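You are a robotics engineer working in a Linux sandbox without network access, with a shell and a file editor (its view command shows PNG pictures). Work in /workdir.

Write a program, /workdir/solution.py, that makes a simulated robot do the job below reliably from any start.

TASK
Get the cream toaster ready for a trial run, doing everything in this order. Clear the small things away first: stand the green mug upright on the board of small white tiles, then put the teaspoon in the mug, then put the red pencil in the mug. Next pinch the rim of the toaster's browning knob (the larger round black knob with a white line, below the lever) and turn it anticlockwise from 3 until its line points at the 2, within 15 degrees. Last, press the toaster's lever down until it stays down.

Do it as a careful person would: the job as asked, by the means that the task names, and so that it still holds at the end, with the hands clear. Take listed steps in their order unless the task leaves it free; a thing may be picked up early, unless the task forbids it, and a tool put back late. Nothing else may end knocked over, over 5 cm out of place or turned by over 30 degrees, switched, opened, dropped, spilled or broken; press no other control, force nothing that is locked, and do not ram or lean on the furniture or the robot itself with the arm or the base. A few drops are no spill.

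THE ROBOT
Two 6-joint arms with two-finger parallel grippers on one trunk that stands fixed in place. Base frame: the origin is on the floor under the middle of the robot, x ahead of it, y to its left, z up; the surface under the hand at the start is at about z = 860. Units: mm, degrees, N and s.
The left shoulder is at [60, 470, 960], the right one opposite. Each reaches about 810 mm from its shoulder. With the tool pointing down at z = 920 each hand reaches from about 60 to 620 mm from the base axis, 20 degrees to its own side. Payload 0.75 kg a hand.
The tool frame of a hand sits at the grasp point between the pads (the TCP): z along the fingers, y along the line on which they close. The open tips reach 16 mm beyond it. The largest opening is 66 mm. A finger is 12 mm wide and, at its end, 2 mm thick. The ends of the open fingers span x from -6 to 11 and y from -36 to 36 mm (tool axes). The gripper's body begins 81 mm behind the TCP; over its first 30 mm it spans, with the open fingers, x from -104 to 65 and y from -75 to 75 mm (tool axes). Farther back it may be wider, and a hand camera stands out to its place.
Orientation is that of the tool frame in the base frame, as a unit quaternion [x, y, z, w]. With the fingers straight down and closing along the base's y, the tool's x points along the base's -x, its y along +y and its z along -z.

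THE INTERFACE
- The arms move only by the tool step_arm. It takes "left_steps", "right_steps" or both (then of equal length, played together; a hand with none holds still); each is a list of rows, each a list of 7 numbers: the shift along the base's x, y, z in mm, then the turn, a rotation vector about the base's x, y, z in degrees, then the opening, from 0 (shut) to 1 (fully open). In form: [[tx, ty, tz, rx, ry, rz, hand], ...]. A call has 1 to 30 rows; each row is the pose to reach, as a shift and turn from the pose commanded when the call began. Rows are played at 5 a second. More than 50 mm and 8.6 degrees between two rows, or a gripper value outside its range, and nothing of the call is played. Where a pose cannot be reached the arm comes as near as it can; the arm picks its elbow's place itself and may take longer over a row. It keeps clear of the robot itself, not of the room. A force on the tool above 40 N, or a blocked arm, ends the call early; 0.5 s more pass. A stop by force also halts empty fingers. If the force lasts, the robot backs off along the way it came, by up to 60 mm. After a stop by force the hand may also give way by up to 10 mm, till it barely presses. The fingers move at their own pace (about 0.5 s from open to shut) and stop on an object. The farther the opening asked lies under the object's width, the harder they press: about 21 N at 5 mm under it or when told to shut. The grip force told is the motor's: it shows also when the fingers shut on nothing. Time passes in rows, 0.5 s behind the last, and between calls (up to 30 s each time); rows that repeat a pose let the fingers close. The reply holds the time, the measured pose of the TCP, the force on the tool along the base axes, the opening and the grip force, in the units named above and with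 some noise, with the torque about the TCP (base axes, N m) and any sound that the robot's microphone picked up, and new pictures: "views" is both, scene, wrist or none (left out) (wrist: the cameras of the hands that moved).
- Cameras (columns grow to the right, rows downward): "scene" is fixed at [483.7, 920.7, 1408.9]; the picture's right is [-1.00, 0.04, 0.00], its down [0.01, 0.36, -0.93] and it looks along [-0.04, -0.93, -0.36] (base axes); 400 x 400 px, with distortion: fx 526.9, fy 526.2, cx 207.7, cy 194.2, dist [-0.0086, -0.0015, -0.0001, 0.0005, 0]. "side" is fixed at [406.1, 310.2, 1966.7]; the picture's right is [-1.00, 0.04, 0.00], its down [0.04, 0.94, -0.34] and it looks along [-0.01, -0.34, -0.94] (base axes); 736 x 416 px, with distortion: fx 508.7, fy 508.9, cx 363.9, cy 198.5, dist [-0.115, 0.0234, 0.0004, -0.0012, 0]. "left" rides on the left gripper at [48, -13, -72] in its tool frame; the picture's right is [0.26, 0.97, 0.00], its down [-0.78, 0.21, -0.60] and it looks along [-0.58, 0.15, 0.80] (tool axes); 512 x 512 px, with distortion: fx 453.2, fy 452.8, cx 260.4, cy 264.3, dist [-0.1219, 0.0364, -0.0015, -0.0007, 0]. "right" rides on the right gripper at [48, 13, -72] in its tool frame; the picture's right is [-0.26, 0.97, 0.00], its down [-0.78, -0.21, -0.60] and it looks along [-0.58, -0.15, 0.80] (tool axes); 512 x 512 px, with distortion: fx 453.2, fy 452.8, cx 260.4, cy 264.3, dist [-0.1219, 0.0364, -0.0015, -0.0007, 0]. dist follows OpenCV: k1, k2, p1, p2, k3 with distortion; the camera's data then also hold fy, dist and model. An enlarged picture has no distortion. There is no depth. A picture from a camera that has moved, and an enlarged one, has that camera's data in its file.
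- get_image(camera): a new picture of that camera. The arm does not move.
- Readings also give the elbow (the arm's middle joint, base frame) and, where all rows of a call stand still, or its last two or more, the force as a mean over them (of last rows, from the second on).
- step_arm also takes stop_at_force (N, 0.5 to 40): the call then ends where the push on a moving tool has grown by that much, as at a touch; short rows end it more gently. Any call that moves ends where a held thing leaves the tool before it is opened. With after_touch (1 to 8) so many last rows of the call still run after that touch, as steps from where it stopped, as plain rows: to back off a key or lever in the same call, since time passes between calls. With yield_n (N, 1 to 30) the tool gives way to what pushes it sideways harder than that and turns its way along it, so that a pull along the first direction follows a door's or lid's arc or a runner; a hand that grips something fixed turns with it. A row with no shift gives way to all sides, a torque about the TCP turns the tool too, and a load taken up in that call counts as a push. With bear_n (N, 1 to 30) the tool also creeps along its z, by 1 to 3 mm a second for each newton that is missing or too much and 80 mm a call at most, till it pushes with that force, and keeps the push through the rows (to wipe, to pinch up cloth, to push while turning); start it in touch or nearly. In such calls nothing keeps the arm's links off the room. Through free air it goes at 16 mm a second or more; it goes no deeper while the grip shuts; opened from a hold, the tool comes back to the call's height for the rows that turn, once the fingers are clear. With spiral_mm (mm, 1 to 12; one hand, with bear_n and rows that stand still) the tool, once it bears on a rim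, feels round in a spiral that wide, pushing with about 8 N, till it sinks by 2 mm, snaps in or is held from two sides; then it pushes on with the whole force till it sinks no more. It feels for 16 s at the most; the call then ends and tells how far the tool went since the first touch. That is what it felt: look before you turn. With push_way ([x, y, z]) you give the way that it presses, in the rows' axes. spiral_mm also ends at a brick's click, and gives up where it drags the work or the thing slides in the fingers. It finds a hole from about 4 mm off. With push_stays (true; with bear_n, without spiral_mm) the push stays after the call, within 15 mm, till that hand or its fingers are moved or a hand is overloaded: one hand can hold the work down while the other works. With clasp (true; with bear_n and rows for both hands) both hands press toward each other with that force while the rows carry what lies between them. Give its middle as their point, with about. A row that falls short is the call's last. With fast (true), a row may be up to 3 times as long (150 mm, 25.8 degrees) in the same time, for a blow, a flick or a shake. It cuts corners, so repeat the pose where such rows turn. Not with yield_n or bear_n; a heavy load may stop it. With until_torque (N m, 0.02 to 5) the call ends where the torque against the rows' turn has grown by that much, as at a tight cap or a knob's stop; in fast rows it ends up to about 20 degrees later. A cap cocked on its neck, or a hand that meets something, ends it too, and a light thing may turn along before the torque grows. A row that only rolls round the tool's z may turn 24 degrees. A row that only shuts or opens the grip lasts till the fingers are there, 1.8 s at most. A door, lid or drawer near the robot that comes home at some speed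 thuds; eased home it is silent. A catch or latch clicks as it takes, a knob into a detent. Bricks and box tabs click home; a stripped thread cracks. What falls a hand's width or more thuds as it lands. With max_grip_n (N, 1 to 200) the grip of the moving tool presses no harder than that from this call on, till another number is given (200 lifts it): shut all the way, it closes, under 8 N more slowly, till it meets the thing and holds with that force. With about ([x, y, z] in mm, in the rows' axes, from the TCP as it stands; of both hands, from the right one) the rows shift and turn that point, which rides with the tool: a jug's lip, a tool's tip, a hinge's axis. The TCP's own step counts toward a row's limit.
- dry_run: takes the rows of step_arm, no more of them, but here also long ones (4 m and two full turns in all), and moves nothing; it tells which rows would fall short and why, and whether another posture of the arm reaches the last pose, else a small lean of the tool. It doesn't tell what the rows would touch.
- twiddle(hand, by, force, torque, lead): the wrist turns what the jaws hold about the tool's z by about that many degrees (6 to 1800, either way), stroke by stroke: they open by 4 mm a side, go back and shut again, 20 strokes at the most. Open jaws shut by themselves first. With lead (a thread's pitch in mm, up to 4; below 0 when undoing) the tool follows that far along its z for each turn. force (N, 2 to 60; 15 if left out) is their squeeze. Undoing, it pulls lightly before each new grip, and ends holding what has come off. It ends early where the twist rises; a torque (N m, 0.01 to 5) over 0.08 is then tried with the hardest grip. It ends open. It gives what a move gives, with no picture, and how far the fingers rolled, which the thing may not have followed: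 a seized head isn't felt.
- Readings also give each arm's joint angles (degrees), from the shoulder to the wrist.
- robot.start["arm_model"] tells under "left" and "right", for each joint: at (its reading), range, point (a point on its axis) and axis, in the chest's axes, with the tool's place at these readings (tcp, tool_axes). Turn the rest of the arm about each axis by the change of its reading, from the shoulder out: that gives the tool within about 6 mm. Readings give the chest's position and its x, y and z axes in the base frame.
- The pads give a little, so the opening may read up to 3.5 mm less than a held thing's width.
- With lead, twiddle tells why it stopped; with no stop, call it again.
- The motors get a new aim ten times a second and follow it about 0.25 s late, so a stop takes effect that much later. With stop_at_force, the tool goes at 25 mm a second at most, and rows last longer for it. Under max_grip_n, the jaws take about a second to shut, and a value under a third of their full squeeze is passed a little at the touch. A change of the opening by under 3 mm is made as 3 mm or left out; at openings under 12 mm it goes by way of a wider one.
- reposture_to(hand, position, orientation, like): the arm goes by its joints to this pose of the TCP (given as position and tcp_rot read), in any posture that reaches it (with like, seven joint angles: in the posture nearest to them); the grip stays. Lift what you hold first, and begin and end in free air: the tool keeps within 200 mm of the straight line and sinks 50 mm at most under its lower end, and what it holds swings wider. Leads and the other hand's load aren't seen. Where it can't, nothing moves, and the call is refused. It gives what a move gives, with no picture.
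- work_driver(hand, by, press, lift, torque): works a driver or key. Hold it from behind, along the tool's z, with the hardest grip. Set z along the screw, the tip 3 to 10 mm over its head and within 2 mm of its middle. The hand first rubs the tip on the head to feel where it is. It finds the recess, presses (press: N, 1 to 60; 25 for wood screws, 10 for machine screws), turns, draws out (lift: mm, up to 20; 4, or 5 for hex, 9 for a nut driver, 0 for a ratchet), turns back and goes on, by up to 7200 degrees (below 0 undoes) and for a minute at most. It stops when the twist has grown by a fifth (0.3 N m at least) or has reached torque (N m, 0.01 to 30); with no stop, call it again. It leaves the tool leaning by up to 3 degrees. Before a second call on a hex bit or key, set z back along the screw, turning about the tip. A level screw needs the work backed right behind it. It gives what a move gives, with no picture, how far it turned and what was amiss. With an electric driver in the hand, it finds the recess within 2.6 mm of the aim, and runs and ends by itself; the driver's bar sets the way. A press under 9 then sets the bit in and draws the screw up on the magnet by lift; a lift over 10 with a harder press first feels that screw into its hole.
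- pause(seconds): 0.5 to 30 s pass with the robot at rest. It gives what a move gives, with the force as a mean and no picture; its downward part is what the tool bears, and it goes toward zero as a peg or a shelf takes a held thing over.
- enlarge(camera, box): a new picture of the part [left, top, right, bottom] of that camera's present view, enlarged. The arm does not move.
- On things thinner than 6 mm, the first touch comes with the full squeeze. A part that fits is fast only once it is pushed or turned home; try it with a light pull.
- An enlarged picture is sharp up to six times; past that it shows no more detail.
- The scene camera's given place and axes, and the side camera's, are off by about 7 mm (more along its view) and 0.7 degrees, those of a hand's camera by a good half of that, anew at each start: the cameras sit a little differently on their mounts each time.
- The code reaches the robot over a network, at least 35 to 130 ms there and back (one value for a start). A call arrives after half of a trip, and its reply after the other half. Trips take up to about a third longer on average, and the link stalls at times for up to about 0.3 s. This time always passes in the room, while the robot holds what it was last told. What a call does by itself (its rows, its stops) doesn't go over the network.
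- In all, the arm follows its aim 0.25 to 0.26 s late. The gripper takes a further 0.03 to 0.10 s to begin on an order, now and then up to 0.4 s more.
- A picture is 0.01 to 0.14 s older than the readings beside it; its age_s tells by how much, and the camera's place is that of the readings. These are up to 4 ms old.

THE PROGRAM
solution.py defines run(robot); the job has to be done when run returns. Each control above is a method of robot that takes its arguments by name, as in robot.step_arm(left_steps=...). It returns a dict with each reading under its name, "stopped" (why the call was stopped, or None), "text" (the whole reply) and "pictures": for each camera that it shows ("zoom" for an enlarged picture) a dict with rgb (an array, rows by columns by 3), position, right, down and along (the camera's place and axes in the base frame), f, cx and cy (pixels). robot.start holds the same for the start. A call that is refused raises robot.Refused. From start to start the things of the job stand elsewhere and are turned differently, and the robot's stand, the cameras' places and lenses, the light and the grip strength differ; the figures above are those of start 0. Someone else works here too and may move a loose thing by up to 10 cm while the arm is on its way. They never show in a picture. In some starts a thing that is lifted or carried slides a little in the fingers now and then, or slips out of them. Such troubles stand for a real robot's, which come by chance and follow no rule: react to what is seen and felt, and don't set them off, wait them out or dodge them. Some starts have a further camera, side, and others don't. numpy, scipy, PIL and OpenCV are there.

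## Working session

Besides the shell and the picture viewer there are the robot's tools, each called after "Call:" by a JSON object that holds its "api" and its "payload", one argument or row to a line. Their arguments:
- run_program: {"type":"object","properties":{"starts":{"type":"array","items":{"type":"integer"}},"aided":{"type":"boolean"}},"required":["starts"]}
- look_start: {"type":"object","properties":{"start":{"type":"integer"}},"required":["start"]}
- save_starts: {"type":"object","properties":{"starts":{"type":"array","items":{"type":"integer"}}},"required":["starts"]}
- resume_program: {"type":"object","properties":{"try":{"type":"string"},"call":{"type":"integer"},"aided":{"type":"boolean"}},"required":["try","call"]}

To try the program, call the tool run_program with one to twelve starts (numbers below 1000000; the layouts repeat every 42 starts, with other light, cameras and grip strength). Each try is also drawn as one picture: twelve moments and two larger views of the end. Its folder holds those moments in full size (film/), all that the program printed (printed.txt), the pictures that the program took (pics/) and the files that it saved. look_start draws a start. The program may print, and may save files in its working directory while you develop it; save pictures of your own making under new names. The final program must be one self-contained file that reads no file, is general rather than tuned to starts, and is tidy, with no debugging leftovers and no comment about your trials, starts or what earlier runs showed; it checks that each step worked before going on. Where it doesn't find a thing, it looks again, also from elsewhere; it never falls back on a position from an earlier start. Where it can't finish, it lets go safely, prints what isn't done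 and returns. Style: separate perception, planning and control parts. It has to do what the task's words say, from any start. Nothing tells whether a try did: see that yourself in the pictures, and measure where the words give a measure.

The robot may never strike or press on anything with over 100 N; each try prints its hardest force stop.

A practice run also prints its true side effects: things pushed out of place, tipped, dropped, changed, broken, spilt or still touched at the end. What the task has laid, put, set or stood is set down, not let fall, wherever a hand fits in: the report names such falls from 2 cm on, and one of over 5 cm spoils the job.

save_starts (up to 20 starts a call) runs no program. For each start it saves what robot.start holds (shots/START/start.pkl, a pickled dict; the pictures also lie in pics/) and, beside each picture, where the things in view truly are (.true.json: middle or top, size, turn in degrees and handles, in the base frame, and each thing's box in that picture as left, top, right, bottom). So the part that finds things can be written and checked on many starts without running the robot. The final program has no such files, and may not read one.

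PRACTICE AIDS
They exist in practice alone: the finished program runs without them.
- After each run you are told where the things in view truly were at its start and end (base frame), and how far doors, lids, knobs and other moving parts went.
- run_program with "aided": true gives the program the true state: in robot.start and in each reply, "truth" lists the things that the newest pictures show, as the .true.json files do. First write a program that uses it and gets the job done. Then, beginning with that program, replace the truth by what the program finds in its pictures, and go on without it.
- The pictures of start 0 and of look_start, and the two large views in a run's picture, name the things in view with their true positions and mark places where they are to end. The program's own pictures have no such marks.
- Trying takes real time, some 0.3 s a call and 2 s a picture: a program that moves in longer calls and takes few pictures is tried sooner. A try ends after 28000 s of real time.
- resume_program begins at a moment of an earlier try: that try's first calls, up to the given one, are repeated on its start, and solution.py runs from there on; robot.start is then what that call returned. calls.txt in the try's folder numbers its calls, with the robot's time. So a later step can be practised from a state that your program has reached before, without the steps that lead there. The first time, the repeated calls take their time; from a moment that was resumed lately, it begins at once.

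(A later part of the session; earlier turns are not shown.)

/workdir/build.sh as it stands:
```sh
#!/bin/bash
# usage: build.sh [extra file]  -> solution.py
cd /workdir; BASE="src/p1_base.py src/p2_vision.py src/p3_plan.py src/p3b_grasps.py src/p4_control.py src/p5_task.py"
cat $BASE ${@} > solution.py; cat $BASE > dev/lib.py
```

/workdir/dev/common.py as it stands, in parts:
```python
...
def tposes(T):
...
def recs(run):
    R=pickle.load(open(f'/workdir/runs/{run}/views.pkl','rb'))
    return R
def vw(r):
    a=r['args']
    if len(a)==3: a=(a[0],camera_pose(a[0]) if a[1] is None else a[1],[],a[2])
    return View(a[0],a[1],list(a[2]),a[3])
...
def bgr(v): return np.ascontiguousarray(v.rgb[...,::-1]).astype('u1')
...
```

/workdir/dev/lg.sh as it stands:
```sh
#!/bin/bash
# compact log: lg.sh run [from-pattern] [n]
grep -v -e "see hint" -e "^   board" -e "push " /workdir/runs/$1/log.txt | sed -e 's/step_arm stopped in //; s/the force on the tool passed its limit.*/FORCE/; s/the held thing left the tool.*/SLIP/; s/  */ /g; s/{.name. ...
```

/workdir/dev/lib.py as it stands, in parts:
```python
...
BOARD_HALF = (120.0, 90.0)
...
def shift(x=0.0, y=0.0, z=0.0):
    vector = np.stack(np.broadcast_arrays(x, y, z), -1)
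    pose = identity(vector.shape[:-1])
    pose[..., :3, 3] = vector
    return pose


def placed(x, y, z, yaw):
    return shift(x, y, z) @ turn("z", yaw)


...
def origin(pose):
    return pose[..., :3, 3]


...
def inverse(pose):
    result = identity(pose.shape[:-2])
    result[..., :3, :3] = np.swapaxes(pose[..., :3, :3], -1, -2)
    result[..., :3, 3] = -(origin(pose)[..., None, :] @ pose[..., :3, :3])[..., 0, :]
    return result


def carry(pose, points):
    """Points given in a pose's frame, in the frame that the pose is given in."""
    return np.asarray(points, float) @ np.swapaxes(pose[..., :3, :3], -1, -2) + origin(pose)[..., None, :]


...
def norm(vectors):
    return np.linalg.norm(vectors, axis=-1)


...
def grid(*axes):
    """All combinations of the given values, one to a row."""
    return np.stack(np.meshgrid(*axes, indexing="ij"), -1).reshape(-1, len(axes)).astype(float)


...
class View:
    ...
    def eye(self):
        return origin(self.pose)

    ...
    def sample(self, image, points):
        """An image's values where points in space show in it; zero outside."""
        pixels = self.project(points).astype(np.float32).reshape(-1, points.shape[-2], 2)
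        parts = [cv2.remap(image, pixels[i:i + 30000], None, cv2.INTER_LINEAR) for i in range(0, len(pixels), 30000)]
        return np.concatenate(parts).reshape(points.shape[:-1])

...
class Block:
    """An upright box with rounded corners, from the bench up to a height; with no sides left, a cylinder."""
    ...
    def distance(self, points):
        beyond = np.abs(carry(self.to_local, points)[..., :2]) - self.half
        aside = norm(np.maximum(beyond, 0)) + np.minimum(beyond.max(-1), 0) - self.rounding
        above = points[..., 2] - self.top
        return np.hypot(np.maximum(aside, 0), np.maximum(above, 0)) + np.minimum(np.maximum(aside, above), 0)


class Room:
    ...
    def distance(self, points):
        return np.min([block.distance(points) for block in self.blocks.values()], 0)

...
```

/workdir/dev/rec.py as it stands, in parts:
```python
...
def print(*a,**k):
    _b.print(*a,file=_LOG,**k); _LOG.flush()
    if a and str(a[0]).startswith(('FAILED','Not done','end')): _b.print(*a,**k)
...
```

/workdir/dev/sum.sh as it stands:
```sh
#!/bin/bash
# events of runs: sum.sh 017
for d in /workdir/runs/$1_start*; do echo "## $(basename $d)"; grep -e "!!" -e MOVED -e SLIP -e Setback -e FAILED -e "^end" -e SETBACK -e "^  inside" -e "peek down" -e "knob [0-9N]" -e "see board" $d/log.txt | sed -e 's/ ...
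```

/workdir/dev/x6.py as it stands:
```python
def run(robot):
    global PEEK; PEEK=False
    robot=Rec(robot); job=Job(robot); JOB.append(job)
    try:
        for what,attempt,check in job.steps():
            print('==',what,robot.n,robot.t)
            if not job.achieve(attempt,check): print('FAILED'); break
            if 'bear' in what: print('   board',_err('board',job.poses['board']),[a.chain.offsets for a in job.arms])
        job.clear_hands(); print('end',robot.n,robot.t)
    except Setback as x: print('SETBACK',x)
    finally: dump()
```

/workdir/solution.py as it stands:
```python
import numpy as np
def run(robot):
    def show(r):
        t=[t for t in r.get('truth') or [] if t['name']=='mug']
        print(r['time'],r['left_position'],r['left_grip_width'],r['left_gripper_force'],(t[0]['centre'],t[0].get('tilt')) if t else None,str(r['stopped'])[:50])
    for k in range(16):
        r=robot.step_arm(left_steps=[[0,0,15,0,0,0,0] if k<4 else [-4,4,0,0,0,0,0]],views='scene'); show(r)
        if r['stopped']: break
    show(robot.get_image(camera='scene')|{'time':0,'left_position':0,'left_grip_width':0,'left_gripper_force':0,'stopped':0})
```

```bash
cd /workdir; ./build.sh; cd dev; cat mont.py ../mont.py 2>/dev/null | head -20; cat > t60.py <<'E'
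from common import *
ims=[]
for run in sorted(glob.glob('../runs/026_start*'))[:8]:
    R=recs(run.split('/')[-1])
    r=[r for r in R if 'move_mug' in r['by'] and 'look' in r['by']][0]
    v=vw(r)
    e=norm(v.cues['edge'])
    c=np.max([v.cues[k] for k in('grey','green','red')],0)
    im=bgr(v).copy(); o=im.copy()
    o[c>0.6]=(255,0,0); o[e>0.5]=(0,0,255); o[(v.cues['dark']>0.5)&(c<=0.6)&(e<=0.5)]=(0,255,255)
    ims+=[cv2.resize(im,(330,330),interpolation=cv2.INTER_AREA),cv2.resize(o,(330,330),interpolation=cv2.INTER_AREA)]
cv2.imwrite('../v/a.png',np.vstack([np.hstack(ims[i:i+4]) for i in range(0,16,4)]))
E
python t60.py
```

```text
import pickle,sys,numpy as np,cv2
def mont(ims,cols,w=None):
    h=max(i.shape[0] for i in ims); w=max(i.shape[1] for i in ims)
    rows=(len(ims)+cols-1)//cols
    M=np.zeros((rows*h,cols*w,3),np.uint8)
    for k,i in enumerate(ims):
        r,c=divmod(k,cols); M[r*h:r*h+i.shape[0],c*w:c*w+i.shape[1]]=i
    return M
if __name__=='__main__':
    cam=sys.argv[1]; a,b,cols=map(int,sys.argv[2:5])
    ims=[]
    for s in range(a,b):
        im=pickle.load(open(f'shots/{s}/start.pkl','rb'))['pictures'][cam]['rgb'][...,::-1].copy()
        cv2.putText(im,str(s),(5,20),0,0.7,(0,0,255),2); ims.append(im)
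    cv2.imwrite('v/m.png' if len(sys.argv)<6 else sys.argv[5],mont(ims,cols))
import pickle,sys,numpy as np,cv2
def mont(ims,cols,w=None):
    h=max(i.shape[0] for i in ims); w=max(i.shape[1] for i in ims)
    rows=(len(ims)+cols-1)//cols
    M=np.zeros((rows*h,cols*w,3),np.uint8)
```

View /workdir/v/a.png

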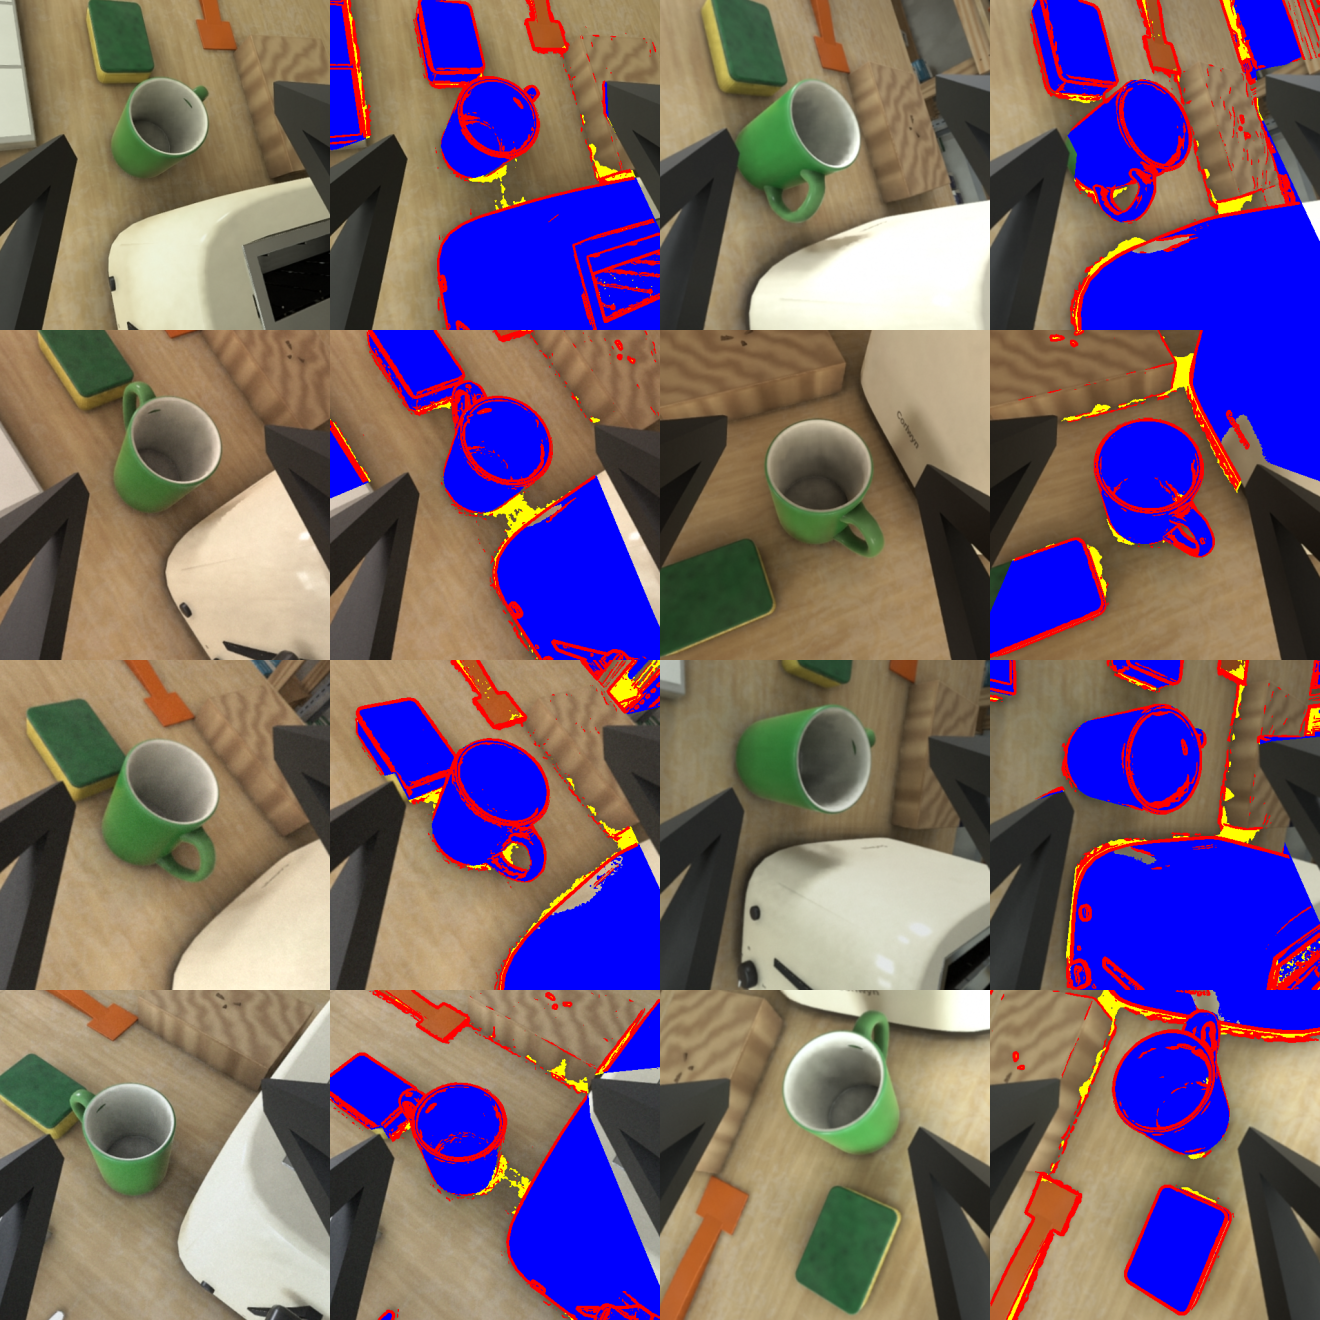

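```bash
cd /workdir/dev; cat > t61.py <<'E'
from common import *
seen=set()
for run in sorted(glob.glob('../runs/02[1356]_start*')):
    try: R=recs(run.split('/')[-1])
    except Exception as e: continue
    rr=[r for r in R if 'move_mug' in r['by'] and 'look' in r['by']]
    for r in rr[:2]:
        v=vw(r); T=r['truth']; P=tposes(T)
        m=origin(P['mug']); b=origin(P['board'])
        if m[2]>870: continue
        d=b-m; L=norm(d[:2]); F=placed(*m[:2],860,np.degrees(np.arctan2(d[1],d[0])))
        g=grid(np.arange(0,L,4),np.arange(-120,121,4),[0]); pts=carry(F,g)
        top=pts+(0,0,30)
        # sponge top: dark green and not the mug
        rays=top-v.eye; lv=860+np.linspace(0,95,12)[:,None,None]
        cr=v.eye+rays*(lv-v.eye[2])/rays[:,2:]
        behind=(norm(cr[...,:2]-m[:2]).min(0)<45)|(Block(P['mug']@shift(55),(28,12),2000).distance(cr).min(0)<0)
        gr=(v.sample(v.cues['green'],top)>0.7)&~behind
        a=np.abs(g[gr,1]); 
        loc=carry(inverse(P['board']),[m])[0]; gap=norm(np.maximum(np.abs(loc[:2])-BOARD_HALF,0))
        print(run[-12:],'L',int(L),'gap',int(gap),'aside',np.percentile(a,1) if len(a)>20 else None,'along',g[gr][a.argmin(),0] if len(a)>20 else None,[k for k in T if 'spong' in k or 'sand' in k])
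E
python t61.py
```

```text
/021_start27 L 257 gap 121 aside 48.0 along 48.0 ['sanding block', 'grout sponge']
/021_start32 L 237 gap 107 aside 36.0 along 56.0 ['sanding block', 'grout sponge']
/021_start39 L 235 gap 100 aside 64.0 along 40.0 ['sanding block', 'grout sponge']
/021_start39 L 285 gap 150 aside 54.4 along 12.0 ['sanding block', 'grout sponge']
s/021_start8 L 228 gap 87 aside 62.24 along 72.0 ['grout sponge', 'sanding block']
s/021_start8 L 209 gap 62 aside None along None ['grout sponge', 'sanding block']
/023_start13 L 242 gap 105 aside 72.0 along 44.0 ['grout sponge', 'sanding block']
/023_start13 L 293 gap 159 aside 92.0 along 52.0 ['grout sponge', 'sanding block']
/023_start20 L 249 gap 105 aside 68.0 along 36.0 ['grout sponge', 'sanding block']
/023_start22 L 299 gap 150 aside 40.0 along 104.0 ['grout sponge', 'sanding block']
/023_start26 L 328 gap 180 aside 36.0 along 116.0 ['grout sponge', 'sanding block']
s/023_start8 L 228 gap 87 aside 52.0 along 72.0 ['grout sponge', 'sanding block']
s/023_start8 L 279 gap 144 aside None along None ['grout sponge', 'sanding block']
s/023_start9 L 327 gap 234 aside 24.0 along 76.0 ['grout sponge', 'sanding block']
/025_start43 L 254 gap 104 aside 63.16 along 84.0 ['grout sponge', 'sanding block']
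/025_start45 L 274 gap 142 aside 56.0 along 60.0 ['grout sponge', 'sanding block']
/025_start46 L 222 gap 100 aside 40.0 along 56.0 ['grout sponge']
/025_start52 L 244 gap 104 aside 71.52 along 84.0 ['grout sponge']
/025_start53 L 257 gap 141 aside None along None ['grout sponge', 'sanding block']
/025_start56 L 317 gap 198 aside 37.64 along 84.0 ['grout sponge', 'sanding block']
/025_start58 L 279 gap 129 aside None along None ['grout sponge']
/025_start59 L 256 gap 122 aside 60.0 along 96.0 ['grout sponge', 'sanding block']
/025_start61 L 223 gap 123 aside 76.0 along 52.0 ['grout sponge', 'sanding block']
/026_start66 L 244 gap 114 aside 36.0 along 68.0 ['sanding block', 'grout sponge']
/026_start67 L 262 gap 168 aside 48.0 along 56.0 ['grout sponge']
/026_start70 L 240 gap 103 aside 60.0 along 76.0 ['grout sponge', 'sanding block']
/026_start71 L 320 gap 181 aside 32.0 along 92.0 ['grout sponge']
/026_start72 L 297 gap 187 aside 28.0 along 56.0 ['grout sponge', 'sanding block']
/026_start73 L 235 gap 92 aside 51.48 along 52.0 ['grout sponge', 'sanding block']
/026_start75 L 242 gap 111 aside 47.6 along 64.0 ['sanding block', 'grout sponge']
/026_start76 L 268 gap 151 aside 34.04 along 80.0 ['grout sponge', 'sanding block']
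/026_start78 L 297 gap 176 aside 52.0 along 100.0 ['grout sponge']
/026_start79 L 343 gap 199 aside 20.0 along 100.0 ['grout sponge', 'sanding block']
```

```bash
cd /workdir; ./build.sh dev/rec.py dev/x6.py; df -h /workdir | tail -1; du -sh runs
```

```text
/dev/vda        252G  6.3G   75G   8% /
4.6G	runs
```

Call:
{"api": "run_program", "payload": {
  "starts": [84,85,86,87,88,89,90,91,92,93,94,95],
  "aided": true
}}

```text
start 84: the program ran to its end; ended at 484 s after 219 calls; force stops 1, the hardest at 40 N; side effects: none; picture: runs/033_start84/film.png
truly, at the start (base frame, mm): mug middle [608.0, -30.0, 907.0], turned -161.0 degrees; tile sample board middle [397.0, 157.0, 871.0], turned -178.0 degrees; teaspoon middle [337.0, -170.0, 867.0], turned 61.0 degrees; pencil middle [482.0, -306.0, 864.0], turned -5.0 degrees; toaster browning dial middle [552.0, -219.0, 898.0], turned to 100.0 degrees (shut 0.0, open 250.0); toaster lever middle [661.0, -189.0, 986.0], slid to -0.0 (shut 0.0, open 76.0); marked panel middle [420.0, 401.0, 875.0], turned -90.0 degrees; MDF panel middle [420.0, 691.0, 875.0], turned -90.0 degrees; toaster cancel button middle [555.0, -159.0, 898.0], slid to -0.0 (shut 0.0, open 2.0); sanding block middle [620.0, 540.0, 875.0], turned -90.0 degrees
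truly, at the end (base frame, mm): mug middle [389.0, 167.0, 930.0], turned -134.0 degrees; tile sample board middle [397.0, 157.0, 871.0], turned -178.0 degrees; teaspoon middle [380.0, 169.0, 954.0], turned 38.0 degrees; pencil middle [390.0, 165.0, 960.0], turned 45.0 degrees; toaster browning dial middle [552.0, -218.0, 898.0], turned to 50.2 degrees (shut 0.0, open 250.0); toaster lever middle [661.0, -188.0, 911.0], slid to 75.4 (shut 0.0, open 76.0); MDF panel middle [420.0, 691.0, 875.0], turned -90.0 degrees; marked panel middle [420.0, 401.0, 875.0], turned -90.0 degrees
truly, parts that move: toaster browning dial turns from 0 (shut) to 250 (open) degrees: 100 at the start, 44.1 to 100 on the way, 50.2 at the end; toaster lever slides from 0 (shut) to 76 (open) mm: -0 at the start, -0 to 76 on the way, 75.4 at the end; toaster cancel button slides from 0 (shut) to 2 (open) mm: -0 at the start, -0 to -0 on the way, -0 at the end; vacuum lifter plunger slides from 0 (shut) to 20 (open) mm: -0 at the start, -0 to -0 on the way, -0 at the end; vacuum release button slides from 0 (shut) to 4 (open) mm: -0 at the start, -0 to -0 on the way, -0 at the end
end 219 483.5

start 85: the program ran to its end; ended at 400 s after 198 calls; force stops 0; side effects: none; picture: runs/033_start85/film.png
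truly, at the start (base frame, mm): mug middle [626.0, 150.0, 907.0], turned 2.0 degrees; tile sample board middle [412.0, 313.0, 871.0], turned 102.0 degrees; teaspoon middle [392.0, 104.0, 867.0], turned 39.0 degrees; pencil middle [382.0, -160.0, 864.0], turned 51.0 degrees; toaster browning dial middle [514.0, -30.0, 898.0], turned to 100.0 degrees (shut 0.0, open 250.0); toaster lever middle [623.0, 0.0, 986.0], slid to -0.0 (shut 0.0, open 76.0); grout sponge middle [582.0, 300.0, 876.0]
truly, at the end (base frame, mm): mug middle [430.0, 311.0, 930.0], turned -4.0 degrees; tile sample board middle [412.0, 313.0, 871.0], turned 102.0 degrees; teaspoon middle [417.0, 287.0, 955.0], turned 101.0 degrees; pencil middle [430.0, 323.0, 961.0], turned 12.0 degrees; toaster browning dial middle [513.0, -29.0, 898.0], turned to 49.9 degrees (shut 0.0, open 250.0); toaster lever middle [623.0, 1.0, 911.0], slid to 75.4 (shut 0.0, open 76.0); marked panel middle [382.0, 590.0, 875.0], turned -90.0 degrees; MDF panel middle [382.0, 880.0, 875.0], turned -90.0 degrees
truly, parts that move: toaster browning dial turns from 0 (shut) to 250 (open) degrees: 100 at the start, 49.8 to 100 on the way, 49.9 at the end; toaster lever slides from 0 (shut) to 76 (open) mm: -0 at the start, -0 to 76 on the way, 75.4 at the end; toaster cancel button slides from 0 (shut) to 2 (open) mm: -0 at the start, -0 to -0 on the way, -0 at the end; vacuum lifter plunger slides from 0 (shut) to 20 (open) mm: -0 at the start, -0 to -0 on the way, -0 at the end; vacuum release button slides from 0 (shut) to 4 (open) mm: -0 at the start, -0 to -0 on the way, -0 at the end
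end 198 400.2

start 86: the program ran to its end; ended at 562 s after 243 calls; force stops 0; side effects: none; picture: runs/033_start86/film.png
truly, at the start (base frame, mm): mug middle [677.0, 162.0, 907.0], turned 0.0 degrees; tile sample board middle [425.0, 310.0, 871.0], turned 172.0 degrees; teaspoon middle [528.0, -63.0, 867.0], turned 103.0 degrees; pencil middle [411.0, -128.0, 864.0], turned 35.0 degrees; toaster browning dial middle [602.0, -60.0, 898.0], turned to 100.0 degrees (shut 0.0, open 250.0); toaster lever middle [711.0, -30.0, 986.0], slid to -0.0 (shut 0.0, open 76.0); marked panel middle [470.0, 560.0, 875.0], turned -90.0 degrees; MDF panel middle [470.0, 850.0, 875.0], turned -90.0 degrees
truly, at the end (base frame, mm): mug middle [435.0, 290.0, 930.0], turned -57.0 degrees; tile sample board middle [425.0, 310.0, 871.0], turned 172.0 degrees; teaspoon middle [443.0, 321.0, 955.0], turned -136.0 degrees; pencil middle [444.0, 310.0, 961.0], turned 25.0 degrees; toaster browning dial middle [602.0, -60.0, 898.0], turned to 50.2 degrees (shut 0.0, open 250.0); toaster lever middle [711.0, -30.0, 911.0], slid to 75.4 (shut 0.0, open 76.0); marked panel middle [470.0, 560.0, 875.0], turned -90.0 degrees
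truly, parts that move: toaster browning dial turns from 0 (shut) to 250 (open) degrees: 100 at the start, 50.2 to 100.2 on the way, 50.2 at the end; toaster lever slides from 0 (shut) to 76 (open) mm: -0 at the start, -0 to 76 on the way, 75.4 at the end; toaster cancel button slides from 0 (shut) to 2 (open) mm: -0 at the start, -0 to -0 on the way, -0 at the end; vacuum lifter plunger slides from 0 (shut) to 20 (open) mm: -0 at the start, -0 to -0 on the way, -0 at the end; vacuum release button slides from 0 (shut) to 4 (open) mm: -0 at the start, -0 to -0 on the way, -0 at the end
end 243 561.4

start 87: the program ran to its end; ended at 462 s after 212 calls; force stops 0; side effects: none; picture: runs/033_start87/film.png
truly, at the start (base frame, mm): mug middle [612.0, 41.0, 907.0], turned -3.0 degrees; tile sample board middle [373.0, 206.0, 871.0], turned -93.0 degrees; teaspoon middle [471.0, -29.0, 867.0], turned 146.0 degrees; pencil middle [455.0, -263.0, 864.0], turned 162.0 degrees; toaster browning dial middle [551.0, -156.0, 898.0], turned to 100.0 degrees (shut 0.0, open 250.0); toaster lever middle [661.0, -126.0, 986.0], slid to -0.0 (shut 0.0, open 76.0); marked panel middle [420.0, 464.0, 875.0], turned -90.0 degrees; toaster cancel button middle [555.0, -96.0, 898.0], slid to -0.0 (shut 0.0, open 2.0); MDF panel middle [420.0, 754.0, 875.0], turned -90.0 degrees
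truly, at the end (base frame, mm): mug middle [379.0, 181.0, 930.0], turned -61.0 degrees; tile sample board middle [373.0, 206.0, 871.0], turned -93.0 degrees; teaspoon middle [373.0, 173.0, 953.0], turned 98.0 degrees; pencil middle [366.0, 177.0, 961.0], turned -88.0 degrees; toaster browning dial middle [551.0, -157.0, 898.0], turned to 50.3 degrees (shut 0.0, open 250.0); toaster lever middle [661.0, -126.0, 911.0], slid to 75.4 (shut 0.0, open 76.0); marked panel middle [420.0, 464.0, 875.0], turned -90.0 degrees
truly, parts that move: toaster browning dial turns from 0 (shut) to 250 (open) degrees: 100 at the start, 43.7 to 100 on the way, 50.3 at the end; toaster lever slides from 0 (shut) to 76 (open) mm: -0 at the start, -0 to 76 on the way, 75.4 at the end; toaster cancel button slides from 0 (shut) to 2 (open) mm: -0 at the start, -0 to -0 on the way, -0 at the end; vacuum lifter plunger slides from 0 (shut) to 20 (open) mm: -0 at the start, -0 to -0 on the way, -0 at the end; vacuum release button slides from 0 (shut) to 4 (open) mm: -0 at the start, -0 to -0 on the way, -0 at the end
end 212 461.8

start 88: the program ran to its end; ended at 816 s after 338 calls; force stops 3, the hardest at 40 N; side effects: none; picture: runs/033_start88/film.png
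truly, at the start (base frame, mm): mug middle [604.0, 103.0, 907.0], turned -111.0 degrees; tile sample board middle [420.0, 236.0, 871.0], turned -90.0 degrees; teaspoon middle [366.0, -41.0, 867.0], turned 27.0 degrees; pencil middle [361.0, -242.0, 864.0], turned -164.0 degrees; toaster browning dial middle [552.0, -94.0, 898.0], turned to 100.0 degrees (shut 0.0, open 250.0); toaster lever middle [661.0, -64.0, 986.0], slid to -0.0 (shut 0.0, open 76.0); marked panel middle [420.0, 526.0, 875.0], turned -90.0 degrees; MDF panel middle [420.0, 816.0, 875.0], turned -90.0 degrees; toaster cancel button middle [555.0, -34.0, 898.0], slid to -0.0 (shut 0.0, open 2.0)
truly, at the end (base frame, mm): mug middle [401.0, 236.0, 930.0], turned 174.0 degrees; tile sample board middle [420.0, 236.0, 871.0], turned -90.0 degrees; teaspoon middle [442.0, 241.0, 954.0], turned -165.0 degrees; pencil middle [429.0, 217.0, 961.0], turned -43.0 degrees; toaster browning dial middle [552.0, -93.0, 898.0], turned to 50.3 degrees (shut 0.0, open 250.0); toaster lever middle [661.0, -63.0, 911.0], slid to 75.4 (shut 0.0, open 76.0); marked panel middle [420.0, 526.0, 875.0], turned -90.0 degrees; MDF panel middle [420.0, 816.0, 875.0], turned -90.0 degrees
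truly, parts that move: toaster browning dial turns from 0 (shut) to 250 (open) degrees: 100 at the start, 50.3 to 100 on the way, 50.3 at the end; toaster lever slides from 0 (shut) to 76 (open) mm: -0 at the start, -0 to 76 on the way, 75.4 at the end; toaster cancel button slides from 0 (shut) to 2 (open) mm: -0 at the start, -0 to -0 on the way, -0 at the end; vacuum lifter plunger slides from 0 (shut) to 20 (open) mm: -0 at the start, -0 to -0 on the way, -0 at the end; vacuum release button slides from 0 (shut) to 4 (open) mm: -0 at the start, -0 to -0 on the way, -0 at the end
end 338 815.6

start 89: the program ran to its end; ended at 457 s after 219 calls; force stops 0; side effects: none; picture: runs/033_start89/film.png
truly, at the start (base frame, mm): mug middle [752.0, 201.0, 907.0], turned -81.0 degrees; tile sample board middle [433.0, 341.0, 871.0], turned -96.0 degrees; teaspoon middle [436.0, 68.0, 867.0], turned 20.0 degrees; pencil middle [448.0, -98.0, 864.0], turned 15.0 degrees; toaster lever middle [711.0, 34.0, 986.0], slid to -0.0 (shut 0.0, open 76.0); marked panel middle [470.0, 624.0, 875.0], turned -90.0 degrees
truly, at the end (base frame, mm): mug middle [456.0, 349.0, 930.0], turned -22.0 degrees; tile sample board middle [433.0, 341.0, 871.0], turned -96.0 degrees; teaspoon middle [453.0, 337.0, 954.0], turned 133.0 degrees; pencil middle [444.0, 337.0, 961.0], turned -64.0 degrees; toaster browning dial middle [602.0, 3.0, 898.0], turned to 50.3 degrees (shut 0.0, open 250.0); toaster lever middle [711.0, 33.0, 911.0], slid to 75.4 (shut 0.0, open 76.0); marked panel middle [470.0, 624.0, 875.0], turned -90.0 degrees
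truly, parts that move: toaster lever slides from 0 (shut) to 76 (open) mm: -0 at the start, -0 to 75.8 on the way, 75.4 at the end; toaster cancel button slides from 0 (shut) to 2 (open) mm: -0 at the start, -0 to -0 on the way, -0 at the end; toaster browning dial turns from 0 (shut) to 250 (open) degrees: 100 at the start, 50.3 to 100 on the way, 50.3 at the end; vacuum lifter plunger slides from 0 (shut) to 20 (open) mm: -0 at the start, -0 to -0 on the way, -0 at the end; vacuum release button slides from 0 (shut) to 4 (open) mm: -0 at the start, -0 to -0 on the way, -0 at the end
end 219 457.0

start 90: the program ran to its end; ended at 407 s after 193 calls; force stops 0; side effects: none; picture: runs/033_start90/film.png
truly, at the start (base frame, mm): mug middle [602.0, 81.0, 907.0], turned 29.0 degrees; tile sample board middle [359.0, 217.0, 871.0], turned -88.0 degrees; teaspoon middle [438.0, 23.0, 867.0], turned 25.0 degrees; pencil middle [422.0, -166.0, 864.0], turned 47.0 degrees; toaster browning dial middle [551.0, -120.0, 898.0], turned to 100.0 degrees (shut 0.0, open 250.0); toaster lever middle [661.0, -90.0, 986.0], slid to -0.0 (shut 0.0, open 76.0); marked panel middle [420.0, 500.0, 875.0], turned -90.0 degrees; toaster cancel button middle [555.0, -60.0, 898.0], slid to -0.0 (shut 0.0, open 2.0)
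truly, at the end (base frame, mm): mug middle [377.0, 206.0, 930.0], turned -29.0 degrees; tile sample board middle [359.0, 217.0, 871.0], turned -88.0 degrees; teaspoon middle [347.0, 195.0, 954.0], turned 50.0 degrees; pencil middle [345.0, 206.0, 960.0], turned 43.0 degrees; toaster browning dial middle [552.0, -119.0, 898.0], turned to 49.9 degrees (shut 0.0, open 250.0); toaster lever middle [661.0, -90.0, 911.0], slid to 75.4 (shut 0.0, open 76.0); marked panel middle [420.0, 500.0, 875.0], turned -90.0 degrees; MDF panel middle [420.0, 790.0, 875.0], turned -90.0 degrees
truly, parts that move: toaster browning dial turns from 0 (shut) to 250 (open) degrees: 100 at the start, 48.6 to 100 on the way, 49.9 at the end; toaster lever slides from 0 (shut) to 76 (open) mm: -0 at the start, -0 to 76 on the way, 75.4 at the end; toaster cancel button slides from 0 (shut) to 2 (open) mm: -0 at the start, -0 to -0 on the way, -0 at the end; vacuum lifter plunger slides from 0 (shut) to 20 (open) mm: -0 at the start, -0 to -0 on the way, -0 at the end; vacuum release button slides from 0 (shut) to 4 (open) mm: -0 at the start, -0 to -0 on the way, -0 at the end
end 193 406.8

start 91: the program ran to its end; ended at 459 s after 216 calls; force stops 0; side effects: none; picture: runs/033_start91/film.png
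truly, at the start (base frame, mm): mug middle [672.0, 126.0, 907.0], turned -83.0 degrees; tile sample board middle [430.0, 264.0, 871.0], turned 8.0 degrees; teaspoon middle [517.0, 38.0, 867.0], turned 66.0 degrees; pencil middle [469.0, -91.0, 864.0], turned 7.0 degrees; toaster browning dial middle [602.0, -79.0, 898.0], turned to 100.0 degrees (shut 0.0, open 250.0); toaster lever middle [711.0, -49.0, 986.0], slid to -0.0 (shut 0.0, open 76.0)
truly, at the end (base frame, mm): mug middle [449.0, 259.0, 930.0], turned -23.0 degrees; tile sample board middle [430.0, 264.0, 871.0], turned 8.0 degrees; teaspoon middle [429.0, 241.0, 955.0], turned 71.0 degrees; pencil middle [452.0, 267.0, 961.0], turned -2.0 degrees; toaster browning dial middle [602.0, -79.0, 898.0], turned to 49.7 degrees (shut 0.0, open 250.0); toaster lever middle [711.0, -49.0, 911.0], slid to 75.4 (shut 0.0, open 76.0); marked panel middle [470.0, 541.0, 875.0], turned -90.0 degrees; MDF panel middle [470.0, 831.0, 875.0], turned -90.0 degrees
truly, parts that move: toaster browning dial turns from 0 (shut) to 250 (open) degrees: 100 at the start, 49.6 to 100.4 on the way, 49.7 at the end; toaster lever slides from 0 (shut) to 76 (open) mm: -0 at the start, -0 to 76 on the way, 75.4 at the end; toaster cancel button slides from 0 (shut) to 2 (open) mm: -0 at the start, -0 to -0 on the way, -0 at the end; vacuum lifter plunger slides from 0 (shut) to 20 (open) mm: -0 at the start, -0 to -0 on the way, -0 at the end; vacuum release button slides from 0 (shut) to 4 (open) mm: -0 at the start, -0 to -0 on the way, -0 at the end
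end 216 459.3

start 92: the program ran to its end; ended at 422 s after 200 calls; force stops 0; side effects: none; picture: runs/033_start92/film.png
truly, at the start (base frame, mm): mug middle [520.0, 121.0, 907.0], turned 99.0 degrees; tile sample board middle [350.0, 250.0, 871.0], turned -90.0 degrees; teaspoon middle [406.0, -88.0, 867.0], turned -96.0 degrees; pencil middle [318.0, -232.0, 864.0], turned 57.0 degrees; toaster browning dial middle [482.0, -80.0, 898.0], turned to 100.0 degrees (shut 0.0, open 250.0); toaster lever middle [591.0, -50.0, 986.0], slid to -0.0 (shut 0.0, open 76.0); toaster cancel button middle [485.0, -20.0, 898.0], slid to -0.0 (shut 0.0, open 2.0); grout sponge middle [550.0, 250.0, 876.0]; toaster middle [622.0, -50.0, 955.0], turned -90.0 degrees
truly, at the end (base frame, mm): mug middle [358.0, 262.0, 930.0], turned 68.0 degrees; tile sample board middle [350.0, 250.0, 871.0], turned -90.0 degrees; teaspoon middle [369.0, 258.0, 954.0], turned -152.0 degrees; pencil middle [331.0, 224.0, 972.0], turned 71.0 degrees; toaster browning dial middle [482.0, -80.0, 898.0], turned to 50.1 degrees (shut 0.0, open 250.0); toaster lever middle [591.0, -50.0, 911.0], slid to 75.4 (shut 0.0, open 76.0); marked panel middle [350.0, 540.0, 875.0], turned -90.0 degrees
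truly, parts that move: toaster browning dial turns from 0 (shut) to 250 (open) degrees: 100 at the start, 50.1 to 100 on the way, 50.1 at the end; toaster lever slides from 0 (shut) to 76 (open) mm: -0 at the start, -0 to 76 on the way, 75.4 at the end; toaster cancel button slides from 0 (shut) to 2 (open) mm: -0 at the start, -0 to -0 on the way, -0 at the end; vacuum lifter plunger slides from 0 (shut) to 20 (open) mm: -0 at the start, -0 to -0 on the way, -0 at the end; vacuum release button slides from 0 (shut) to 4 (open) mm: -0 at the start, -0 to -0 on the way, -0 at the end
end 200 422.0

start 93: the program ran to its end; ended at 498 s after 226 calls; force stops 0; side effects: none; picture: runs/033_start93/film.png
truly, at the start (base frame, mm): mug middle [714.0, 221.0, 907.0], turned -74.0 degrees; tile sample board middle [398.0, 342.0, 871.0], turned 64.0 degrees; teaspoon middle [450.0, 111.0, 867.0], turned -172.0 degrees; pencil middle [412.0, -91.0, 864.0], turned 136.0 degrees; toaster browning dial middle [591.0, 20.0, 898.0], turned to 100.0 degrees (shut 0.0, open 250.0); toaster lever middle [700.0, 50.0, 986.0], slid to -0.0 (shut 0.0, open 76.0); toaster cancel button middle [594.0, 80.0, 898.0], slid to -0.0 (shut 0.0, open 2.0)
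truly, at the end (base frame, mm): mug middle [418.0, 336.0, 930.0], turned -25.0 degrees; tile sample board middle [398.0, 342.0, 871.0], turned 64.0 degrees; teaspoon middle [414.0, 323.0, 955.0], turned 132.0 degrees; pencil middle [421.0, 345.0, 961.0], turned 0.0 degrees; toaster browning dial middle [590.0, 21.0, 898.0], turned to 49.9 degrees (shut 0.0, open 250.0); toaster lever middle [700.0, 50.0, 911.0], slid to 75.4 (shut 0.0, open 76.0); marked panel middle [459.0, 640.0, 875.0], turned -90.0 degrees
truly, parts that move: toaster browning dial turns from 0 (shut) to 250 (open) degrees: 100 at the start, 49.8 to 100 on the way, 49.9 at the end; toaster lever slides from 0 (shut) to 76 (open) mm: -0 at the start, -0 to 75.7 on the way, 75.4 at the end; toaster cancel button slides from 0 (shut) to 2 (open) mm: -0 at the start, -0 to -0 on the way, -0 at the end; vacuum lifter plunger slides from 0 (shut) to 20 (open) mm: -0 at the start, -0 to -0 on the way, -0 at the end; vacuum release button slides from 0 (shut) to 4 (open) mm: -0 at the start, -0 to -0 on the way, -0 at the end
end 226 497.6

start 94: the program ran to its end; ended at 442 s after 210 calls; force stops 0; side effects: none; picture: runs/033_start94/film.png
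truly, at the start (base frame, mm): mug middle [627.0, 145.0, 907.0], turned -4.0 degrees; tile sample board middle [420.0, 302.0, 871.0], turned -90.0 degrees; teaspoon middle [328.0, 54.0, 867.0], turned -36.0 degrees; pencil middle [417.0, -76.0, 864.0], turned 29.0 degrees; toaster browning dial middle [552.0, -28.0, 898.0], turned to 100.0 degrees (shut 0.0, open 250.0); toaster lever middle [661.0, 2.0, 986.0], slid to -0.0 (shut 0.0, open 76.0)
truly, at the end (base frame, mm): mug middle [433.0, 281.0, 930.0], turned -47.0 degrees; tile sample board middle [420.0, 302.0, 871.0], turned -90.0 degrees; teaspoon middle [445.0, 298.0, 955.0], turned -172.0 degrees; pencil middle [434.0, 281.0, 961.0], turned -43.0 degrees; toaster browning dial middle [552.0, -28.0, 898.0], turned to 49.7 degrees (shut 0.0, open 250.0); toaster lever middle [661.0, 2.0, 911.0], slid to 75.4 (shut 0.0, open 76.0); marked panel middle [420.0, 592.0, 875.0], turned -90.0 degrees
truly, parts that move: toaster browning dial turns from 0 (shut) to 250 (open) degrees: 100 at the start, 49.6 to 100.3 on the way, 49.7 at the end; toaster lever slides from 0 (shut) to 76 (open) mm: -0 at the start, -0 to 76 on the way, 75.4 at the end; toaster cancel button slides from 0 (shut) to 2 (open) mm: -0 at the start, -0 to -0 on the way, -0 at the end; vacuum lifter plunger slides from 0 (shut) to 20 (open) mm: -0 at the start, -0 to -0 on the way, -0 at the end; vacuum release button slides from 0 (shut) to 4 (open) mm: -0 at the start, -0 to -0 on the way, -0 at the end
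end 210 442.3

start 95: the program ran to its end; ended at 396 s after 198 calls; force stops 0; side effects: none; picture: runs/033_start95/film.png
truly, at the start (base frame, mm): mug middle [668.0, 177.0, 907.0], turned -25.0 degrees; tile sample board middle [421.0, 301.0, 871.0], turned -91.0 degrees; teaspoon middle [408.0, 39.0, 867.0], turned 65.0 degrees; pencil middle [414.0, -155.0, 864.0], turned -66.0 degrees; toaster browning dial middle [525.0, -30.0, 898.0], turned to 100.0 degrees (shut 0.0, open 250.0); toaster lever middle [634.0, 0.0, 986.0], slid to -0.0 (shut 0.0, open 76.0); toaster cancel button middle [528.0, 30.0, 898.0], slid to -0.0 (shut 0.0, open 2.0); grout sponge middle [593.0, 300.0, 876.0]
truly, at the end (base frame, mm): mug middle [425.0, 283.0, 930.0], turned -85.0 degrees; tile sample board middle [421.0, 301.0, 871.0], turned -91.0 degrees; teaspoon middle [415.0, 278.0, 955.0], turned 74.0 degrees; pencil middle [407.0, 290.0, 960.0], turned 58.0 degrees; toaster browning dial middle [524.0, -31.0, 898.0], turned to 50.4 degrees (shut 0.0, open 250.0); toaster lever middle [634.0, -1.0, 911.0], slid to 75.4 (shut 0.0, open 76.0); marked panel middle [393.0, 590.0, 875.0], turned -90.0 degrees; MDF panel middle [393.0, 880.0, 875.0], turned -90.0 degrees
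truly, parts that move: toaster browning dial turns from 0 (shut) to 250 (open) degrees: 100 at the start, 50.4 to 100.7 on the way, 50.4 at the end; toaster lever slides from 0 (shut) to 76 (open) mm: -0 at the start, -0 to 76 on the way, 75.4 at the end; toaster cancel button slides from 0 (shut) to 2 (open) mm: -0 at the start, -0 to -0 on the way, -0 at the end; vacuum lifter plunger slides from 0 (shut) to 20 (open) mm: -0 at the start, -0 to -0 on the way, -0 at the end; vacuum release button slides from 0 (shut) to 4 (open) mm: -0 at the start, -0 to -0 on the way, -0 at the end
end 198 396.2
```

```bash
cd /workdir; dev/sum.sh 033 | cut -c1-900
```

```text
## 033_start84
Setback: the mug is no longer where it was.; MOVED mug [608, -30, 907] [635, -33, 919] calls 91 92 tilt 27; !! call 94 row 3 (right hand): FORCE; inside spoon 0.51 True; inside spoon 0.45 True; inside spoon 1 True; inside pencil 0.52 True; knob 104; knob 46;end 219 483.5;
## 033_start85
 !! call 41 row 15 (left hand): SLIP; SLIP mug [432.6, 277.8, 1006.4] [('mug', [496, 233, 930], 0), ('teaspoon', [392, 104, 867], 0), ('pencil', [382, -160, 864], 0)];Setback: the left arm reports: stopped in row 15 (left hand): SLIP; inside spoon 1 True; inside pencil 1 True; knob 98; knob 50;end 198 400.2;
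## 033_start86
 MOVED spoon [528, -63, 867] [448, -81, 867] calls 62 63 tilt 9; MOVED pencil [411, -128, 864] [392, -130, 864] calls 62 63 tilt 72; MOVED pencil [392, -130, 864] [379, -134, 864] calls 82 83 tilt 72;Setback: the fingers did not get hold of the spoon.; inside spoon 0.91 True; inside pencil 1 True; knob 100; knob 52;end 243 561.4;
## 033_start87
 !! call 44 row 6 (left hand): SLIP; SLIP mug [557.8, 32.2, 1012.1] [('mug', [602, 31, 907], 0), ('teaspoon', [471, -29, 867], 0), ('pencil', [455, -263, 864], 0)];Setback: the left arm reports: stopped in row 6 (left hand): SLIP; MOVED mug [602, 31, 907] [604, 36, 910] calls 62 63 tilt 3; inside spoon 0.73 True; inside pencil 1 True; knob 104; knob 52;end 212 461.8;
## 033_start88
 !! call 105 row 10 (left hand): SLIP; SLIP spoon [393.9, 79.5, 1037.5] [('mug', [401, 236, 930], 0), ('teaspoon', [356, 86, 875], 171), ('pencil', [361, -242, 864], 0)];Setback: the left arm reports: stopped in row 10 (left hand): SLIP; inside spoon 0.12 False; inside spoon 0.39 False; inside spoon 0.17 False; !! call 137 row 10 (left hand): FORCE; !! call 139 row 28 (left hand): FORCE; !! call 141 row 28 (left hand): FORCE;Setback: the left arm reports: stopped in row 28 (left hand): FORCE; !! call 145 row 5 (left hand): SLIP; SLIP spoon [356, 82.1, 886.7] [('mug', [401, 236, 930], 0), ('teaspoon', [383, 43, 867], 13), ('pencil', [361, -242, 864], 0)]; inside spoon 0.15 False; inside spoon 0.31 False; inside spoon 0.24 False; inside spoon 0.8 True; inside pencil 1 True; knob 102; knob 48;end 338 815.6;
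## 033_start89
 MOVED mug [752, 201, 907] [770, 191, 924] calls 45 46 tilt 26; inside spoon 0.92 True; inside pencil 1 True; knob 106; knob 70; knob 70; knob 48;end 219 457;
## 033_start90
 inside spoon 0.49 True; inside spoon 0.99 True; MOVED pencil [422, -166, 864] [378, -122, 864] calls 97 98 tilt 54;Setback: the fingers did not get hold of the pencil.; inside pencil 0.33 True; inside pencil 1 True; knob 102; knob 52;end 193 406.8;
## 033_start91
 MOVED mug [672, 126, 907] [665, 125, 909] calls 44 45 tilt 2; inside spoon 1 True; inside pencil 1 True; knob 100; knob 50;end 216 459.3;
## 033_start92
 MOVED mug [520, 121, 907] [472, 95, 907] calls 34 35 tilt 0;Setback: the mug is no longer where it was.; inside spoon 0.7 True; inside pencil 1 True; knob 100; knob 50;end 200 422;
## 033_start93
 MOVED mug [714, 221, 907] [708, 218, 909] calls 45 46 tilt 2; inside spoon 1 True; inside pencil 1 True; knob 100; knob 74; knob 72; knob 48;end 226 497.6;
## 033_start94
 inside spoon 0.95 True; MOVED pencil [361, -6, 864] [328, -55, 864] calls 119 120 tilt 54;Setback: the fingers did not get hold of the pencil.; inside pencil 1 True; knob 100; knob 50;end 210 442.3;
## 033_start95
 inside spoon 0.96 True; inside pencil 1 True; knob 102; knob 50;end 198 396.2;
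```

```bash
cd /workdir; dev/lg.sh 033_start88 "putting the teaspoon" 70; echo; dev/lg.sh 033_start86 "putting the teaspoon" 32
```

```text
== putting the teaspoon in the mug 56 144.4
 see spoon v16l 0.17 d280 el59 [160.1 398.3 0. -46.1]
 see spoon v18l 0.22 d367 el59 [-10.7 280.4 22. 17.2]
 see spoon v20l 0.93 d268 el77 [1.2 3.3 0. 0.5]
 plan shift the spoon right 42 tilt 10 lean 0 [ 58. 29. 84. -6. 58. -147.]
 plan shift the spoon right 42 tilt 10 lean 0 [ 58. 29. 84. -6. 58. -147.]
 f(3.0,0.7,-0.1) f(7.0,-0.1,-0.2)
 eased -0.3 [-11.1, -14.4, 3.2]
 width 6.5
 f(3.0,1.8,-0.1) f(7.0,-0.0,-0.1)
 eased -0.1 [2.1, 3.2, 8.8]
 see spoon v23r 0.90 d241 el81 [2.6 3.7 0. 1. ]
 plan put the spoon in the mug left 24 tilt 20 lean 0 [ 61. 40. 67. -12. 56. 37.]
 f(3.0,0.9,0.1) f(7.0,0.0,0.1)
 eased 0.1 [-3.0, 2.1, 10.6]
 width 7.8
 !! call 105 row 10 (left hand): SLIP
 SLIP spoon [393.9, 79.5, 1037.5] [('mug', [401.0, 236.0, 930.0], 0), ('teaspoon', [356.0, 86.0, 875.0], 171), ('pencil', [361.0, -242.0, 864.0], 0)]
Setback: the left arm reports: stopped in row 10 (left hand): SLIP
 see mug v25l 0.72 d297 el69 [-3.2 3.7 0. -1.5]
 see mug v26l 0.77 d300 el69 [-3.1 3.9 0. 2.1]
 inside spoon 0.12 False
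 inside spoon 0.39 False
 inside spoon 0.17 False
 see spoon v29l 0.59 d267 el69 [-1.7 7.3 0. -0.3]
 see spoon v30l 0.73 d251 el82 [-2.5 7.9 0. -3.2]
 see spoon v31l 0.77 d256 el78 [-2.3 7.7 0. -4.6]
 plan shift the spoon left 60 tilt 10 lean 0 [52. 25. 91. 1. 54. -3.]
 plan shift the spoon left 60 tilt 10 lean 0 [52. 25. 91. 1. 54. -3.]
 f(3.0,2.1,0.4) f(7.0,0.1,0.6)
 eased 0.4 [-10.2, 13.7, 1.7]
 width 4.4
 !! call 137 row 10 (left hand): FORCE
 !! call 139 row 28 (left hand): FORCE
 !! call 141 row 28 (left hand): FORCE
Setback: the left arm reports: stopped in row 28 (left hand): FORCE
 !! call 145 row 5 (left hand): SLIP
 SLIP spoon [356.0, 82.1, 886.7] [('mug', [401.0, 236.0, 930.0], 0), ('teaspoon', [383.0, 43.0, 867.0], 13), ('pencil', [361.0, -242.0, 864.0], 0)]
 see mug v34l 0.74 d294 el69 [-3.2 3.9 0. 2. ]
 inside spoon 0.15 False
 inside spoon 0.31 False
 inside spoon 0.24 False
 see spoon v37l 0.84 d272 el71 [ 0.9 2.7 0. -0.9]
 plan shift the spoon left 58 tilt 10 lean 0 [ 56. 38. 67. -10. 72. -8.]
 plan shift the spoon left 58 tilt 10 lean 0 [ 56. 38. 67. -10. 72. -8.]
 f(3.0,0.4,0.4) f(7.0,0.1,0.5)
 eased 0.4 [0.8, 0.1, 12.2]
 width 4.8
 f(3.0,2.7,2.7) f(7.0,0.4,3.1) f(11.0,0.0,3.1)
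 eased 2.9 [-4.7, 3.1, 5.5]
 see spoon v40l 0.92 d253 el83 [0.1 4.3 0. 0.8]
 plan put the spoon in the mug left 23 tilt 20 lean 0 [ 59. 34. 78. -20. 60. 69.]
 f(3.0,0.6,-0.2) f(7.0,0.0,-0.1)
 eased -0.2 [-3.1, 2.1, 5.6]
 width 8.2
 see confirm mug v42s 0.69 d1003 el26 [-1.3 1.7 0. 1.3]
 see mug v43l 0.77 d314 el62 [-3.3 3.9 0. 0.5]
 inside spoon 0.8 True
== putting the pencil in the mug 218 549.1
 see pencil v46r 0.95 d272 el78 [-2.2 0.9 0. 0.2]
 plan shift the pencil right 46 tilt 0 lean 0 [ 36. 17. 104. -0. 59. 20.]
 plan shift the pencil right 46 tilt 0 lean 0 [ 36. 17. 104. -0. 59. 20.]
 f(3.0,-0.0,-0.8) f(7.0,0.1,-0.7)
 eased -0.8 [-5.0, -3.6, 9.7]
 width 6.1
 f(3.0,0.2,-0.2) f(7.0,-0.0,-0.3)
 eased -0.4 [-12.8, -13.0, -0.7]
 see pencil v49r 0.95 d275 el79 [ 1.4 6.1 0. -0.2]
 plan put the pencil in the mug left 28 tilt 20 lean 0 [ 53. 42. 63. 14. 60. -43.]
 f(3.0,2.1,-0.2) f(7.0,0.1,-0.1)

== putting the teaspoon in the mug 54 137.9
 see spoon v15l 0.89 d241 el74 [ 3.7 -2.6 0. -0. ]
 plan draw the spoon out right 14 tilt 25 lean 0 [ 44. 46. 56. -15. 57. 82.]
 MOVED spoon [528.0, -63.0, 867.0] [448.0, -81.0, 867.0] calls 62 63 tilt 9 hands [245.2, 599.4, 1182.0] [444.0, -85.6, 927.8]
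 MOVED pencil [411.0, -128.0, 864.0] [392.0, -130.0, 864.0] calls 62 63 tilt 72 hands [245.2, 599.4, 1182.0] [444.0, -85.6, 927.8]
 see spoon v16r 0.87 d250 el79 [ 4.3 -2.7 0. -1.3]
 plan shift the spoon left 108 tilt 36 lean 0 [ 58. 48. 56. -17. 44. -6.]
 plan shift the spoon left 108 tilt 36 lean 0 [ 58. 48. 56. -17. 44. -6.]
 f(3.0,5.2,-1.0) f(7.0,-0.0,-1.1)
 eased -0.5 [9.7, -17.1, -3.5]
 MOVED pencil [392.0, -130.0, 864.0] [379.0, -134.0, 864.0] calls 82 83 tilt 72 hands [444.1, -67.8, 882.8] [246.2, -601.6, 1183.1]
 width 1.4
Setback: the fingers did not get hold of the spoon.
 MOVED spoon [446.0, -83.0, 872.0] [441.0, -85.0, 867.0] calls 83 84 tilt 18 hands [444.6, -67.5, 883.3] [246.1, -601.6, 1183.1]
 see spoon v19l 0.80 d254 el76 [ 3.4 -1.5 0. -2.1]
 plan shift the spoon right 82 tilt 20 lean 0 [34. 42. 64. 21. 75. 85.]
 plan shift the spoon right 82 tilt 20 lean 0 [34. 42. 64. 21. 75. 85.]
 f(3.0,0.5,-0.1) f(7.0,-0.0,-0.1)
 eased -0.2 [-20.0, -14.8, 3.1]
 width 6.2
 f(3.0,0.6,-0.2) f(7.0,-0.2,-0.4)
 eased -0.2 [-14.5, -21.2, 0.4]
 see spoon v22r 0.89 d249 el82 [ 3.5 -3.1 0. -1.6]
 plan put the spoon in the mug left 44 tilt 30 lean 0 [ 58. 49. 53. -18. 53. 37.]
 f(3.0,2.9,-0.3) f(7.0,0.2,-0.1)
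 eased -0.2 [3.2, -7.7, 9.4]
 width 7.3
 see confirm mug v24s 0.72 d1331 el32 [ 7.9 -8.3 0. -1. ]
 see mug v25l 0.75 d307 el59 [ 4.4 -2.9 0. 4.3]
 inside spoon 0.91 True
== putting the pencil in the mug 135 335.0
 see pencil v26l 0.96 d253 el67 [ 6.1 2.6 0. -0.8]
```

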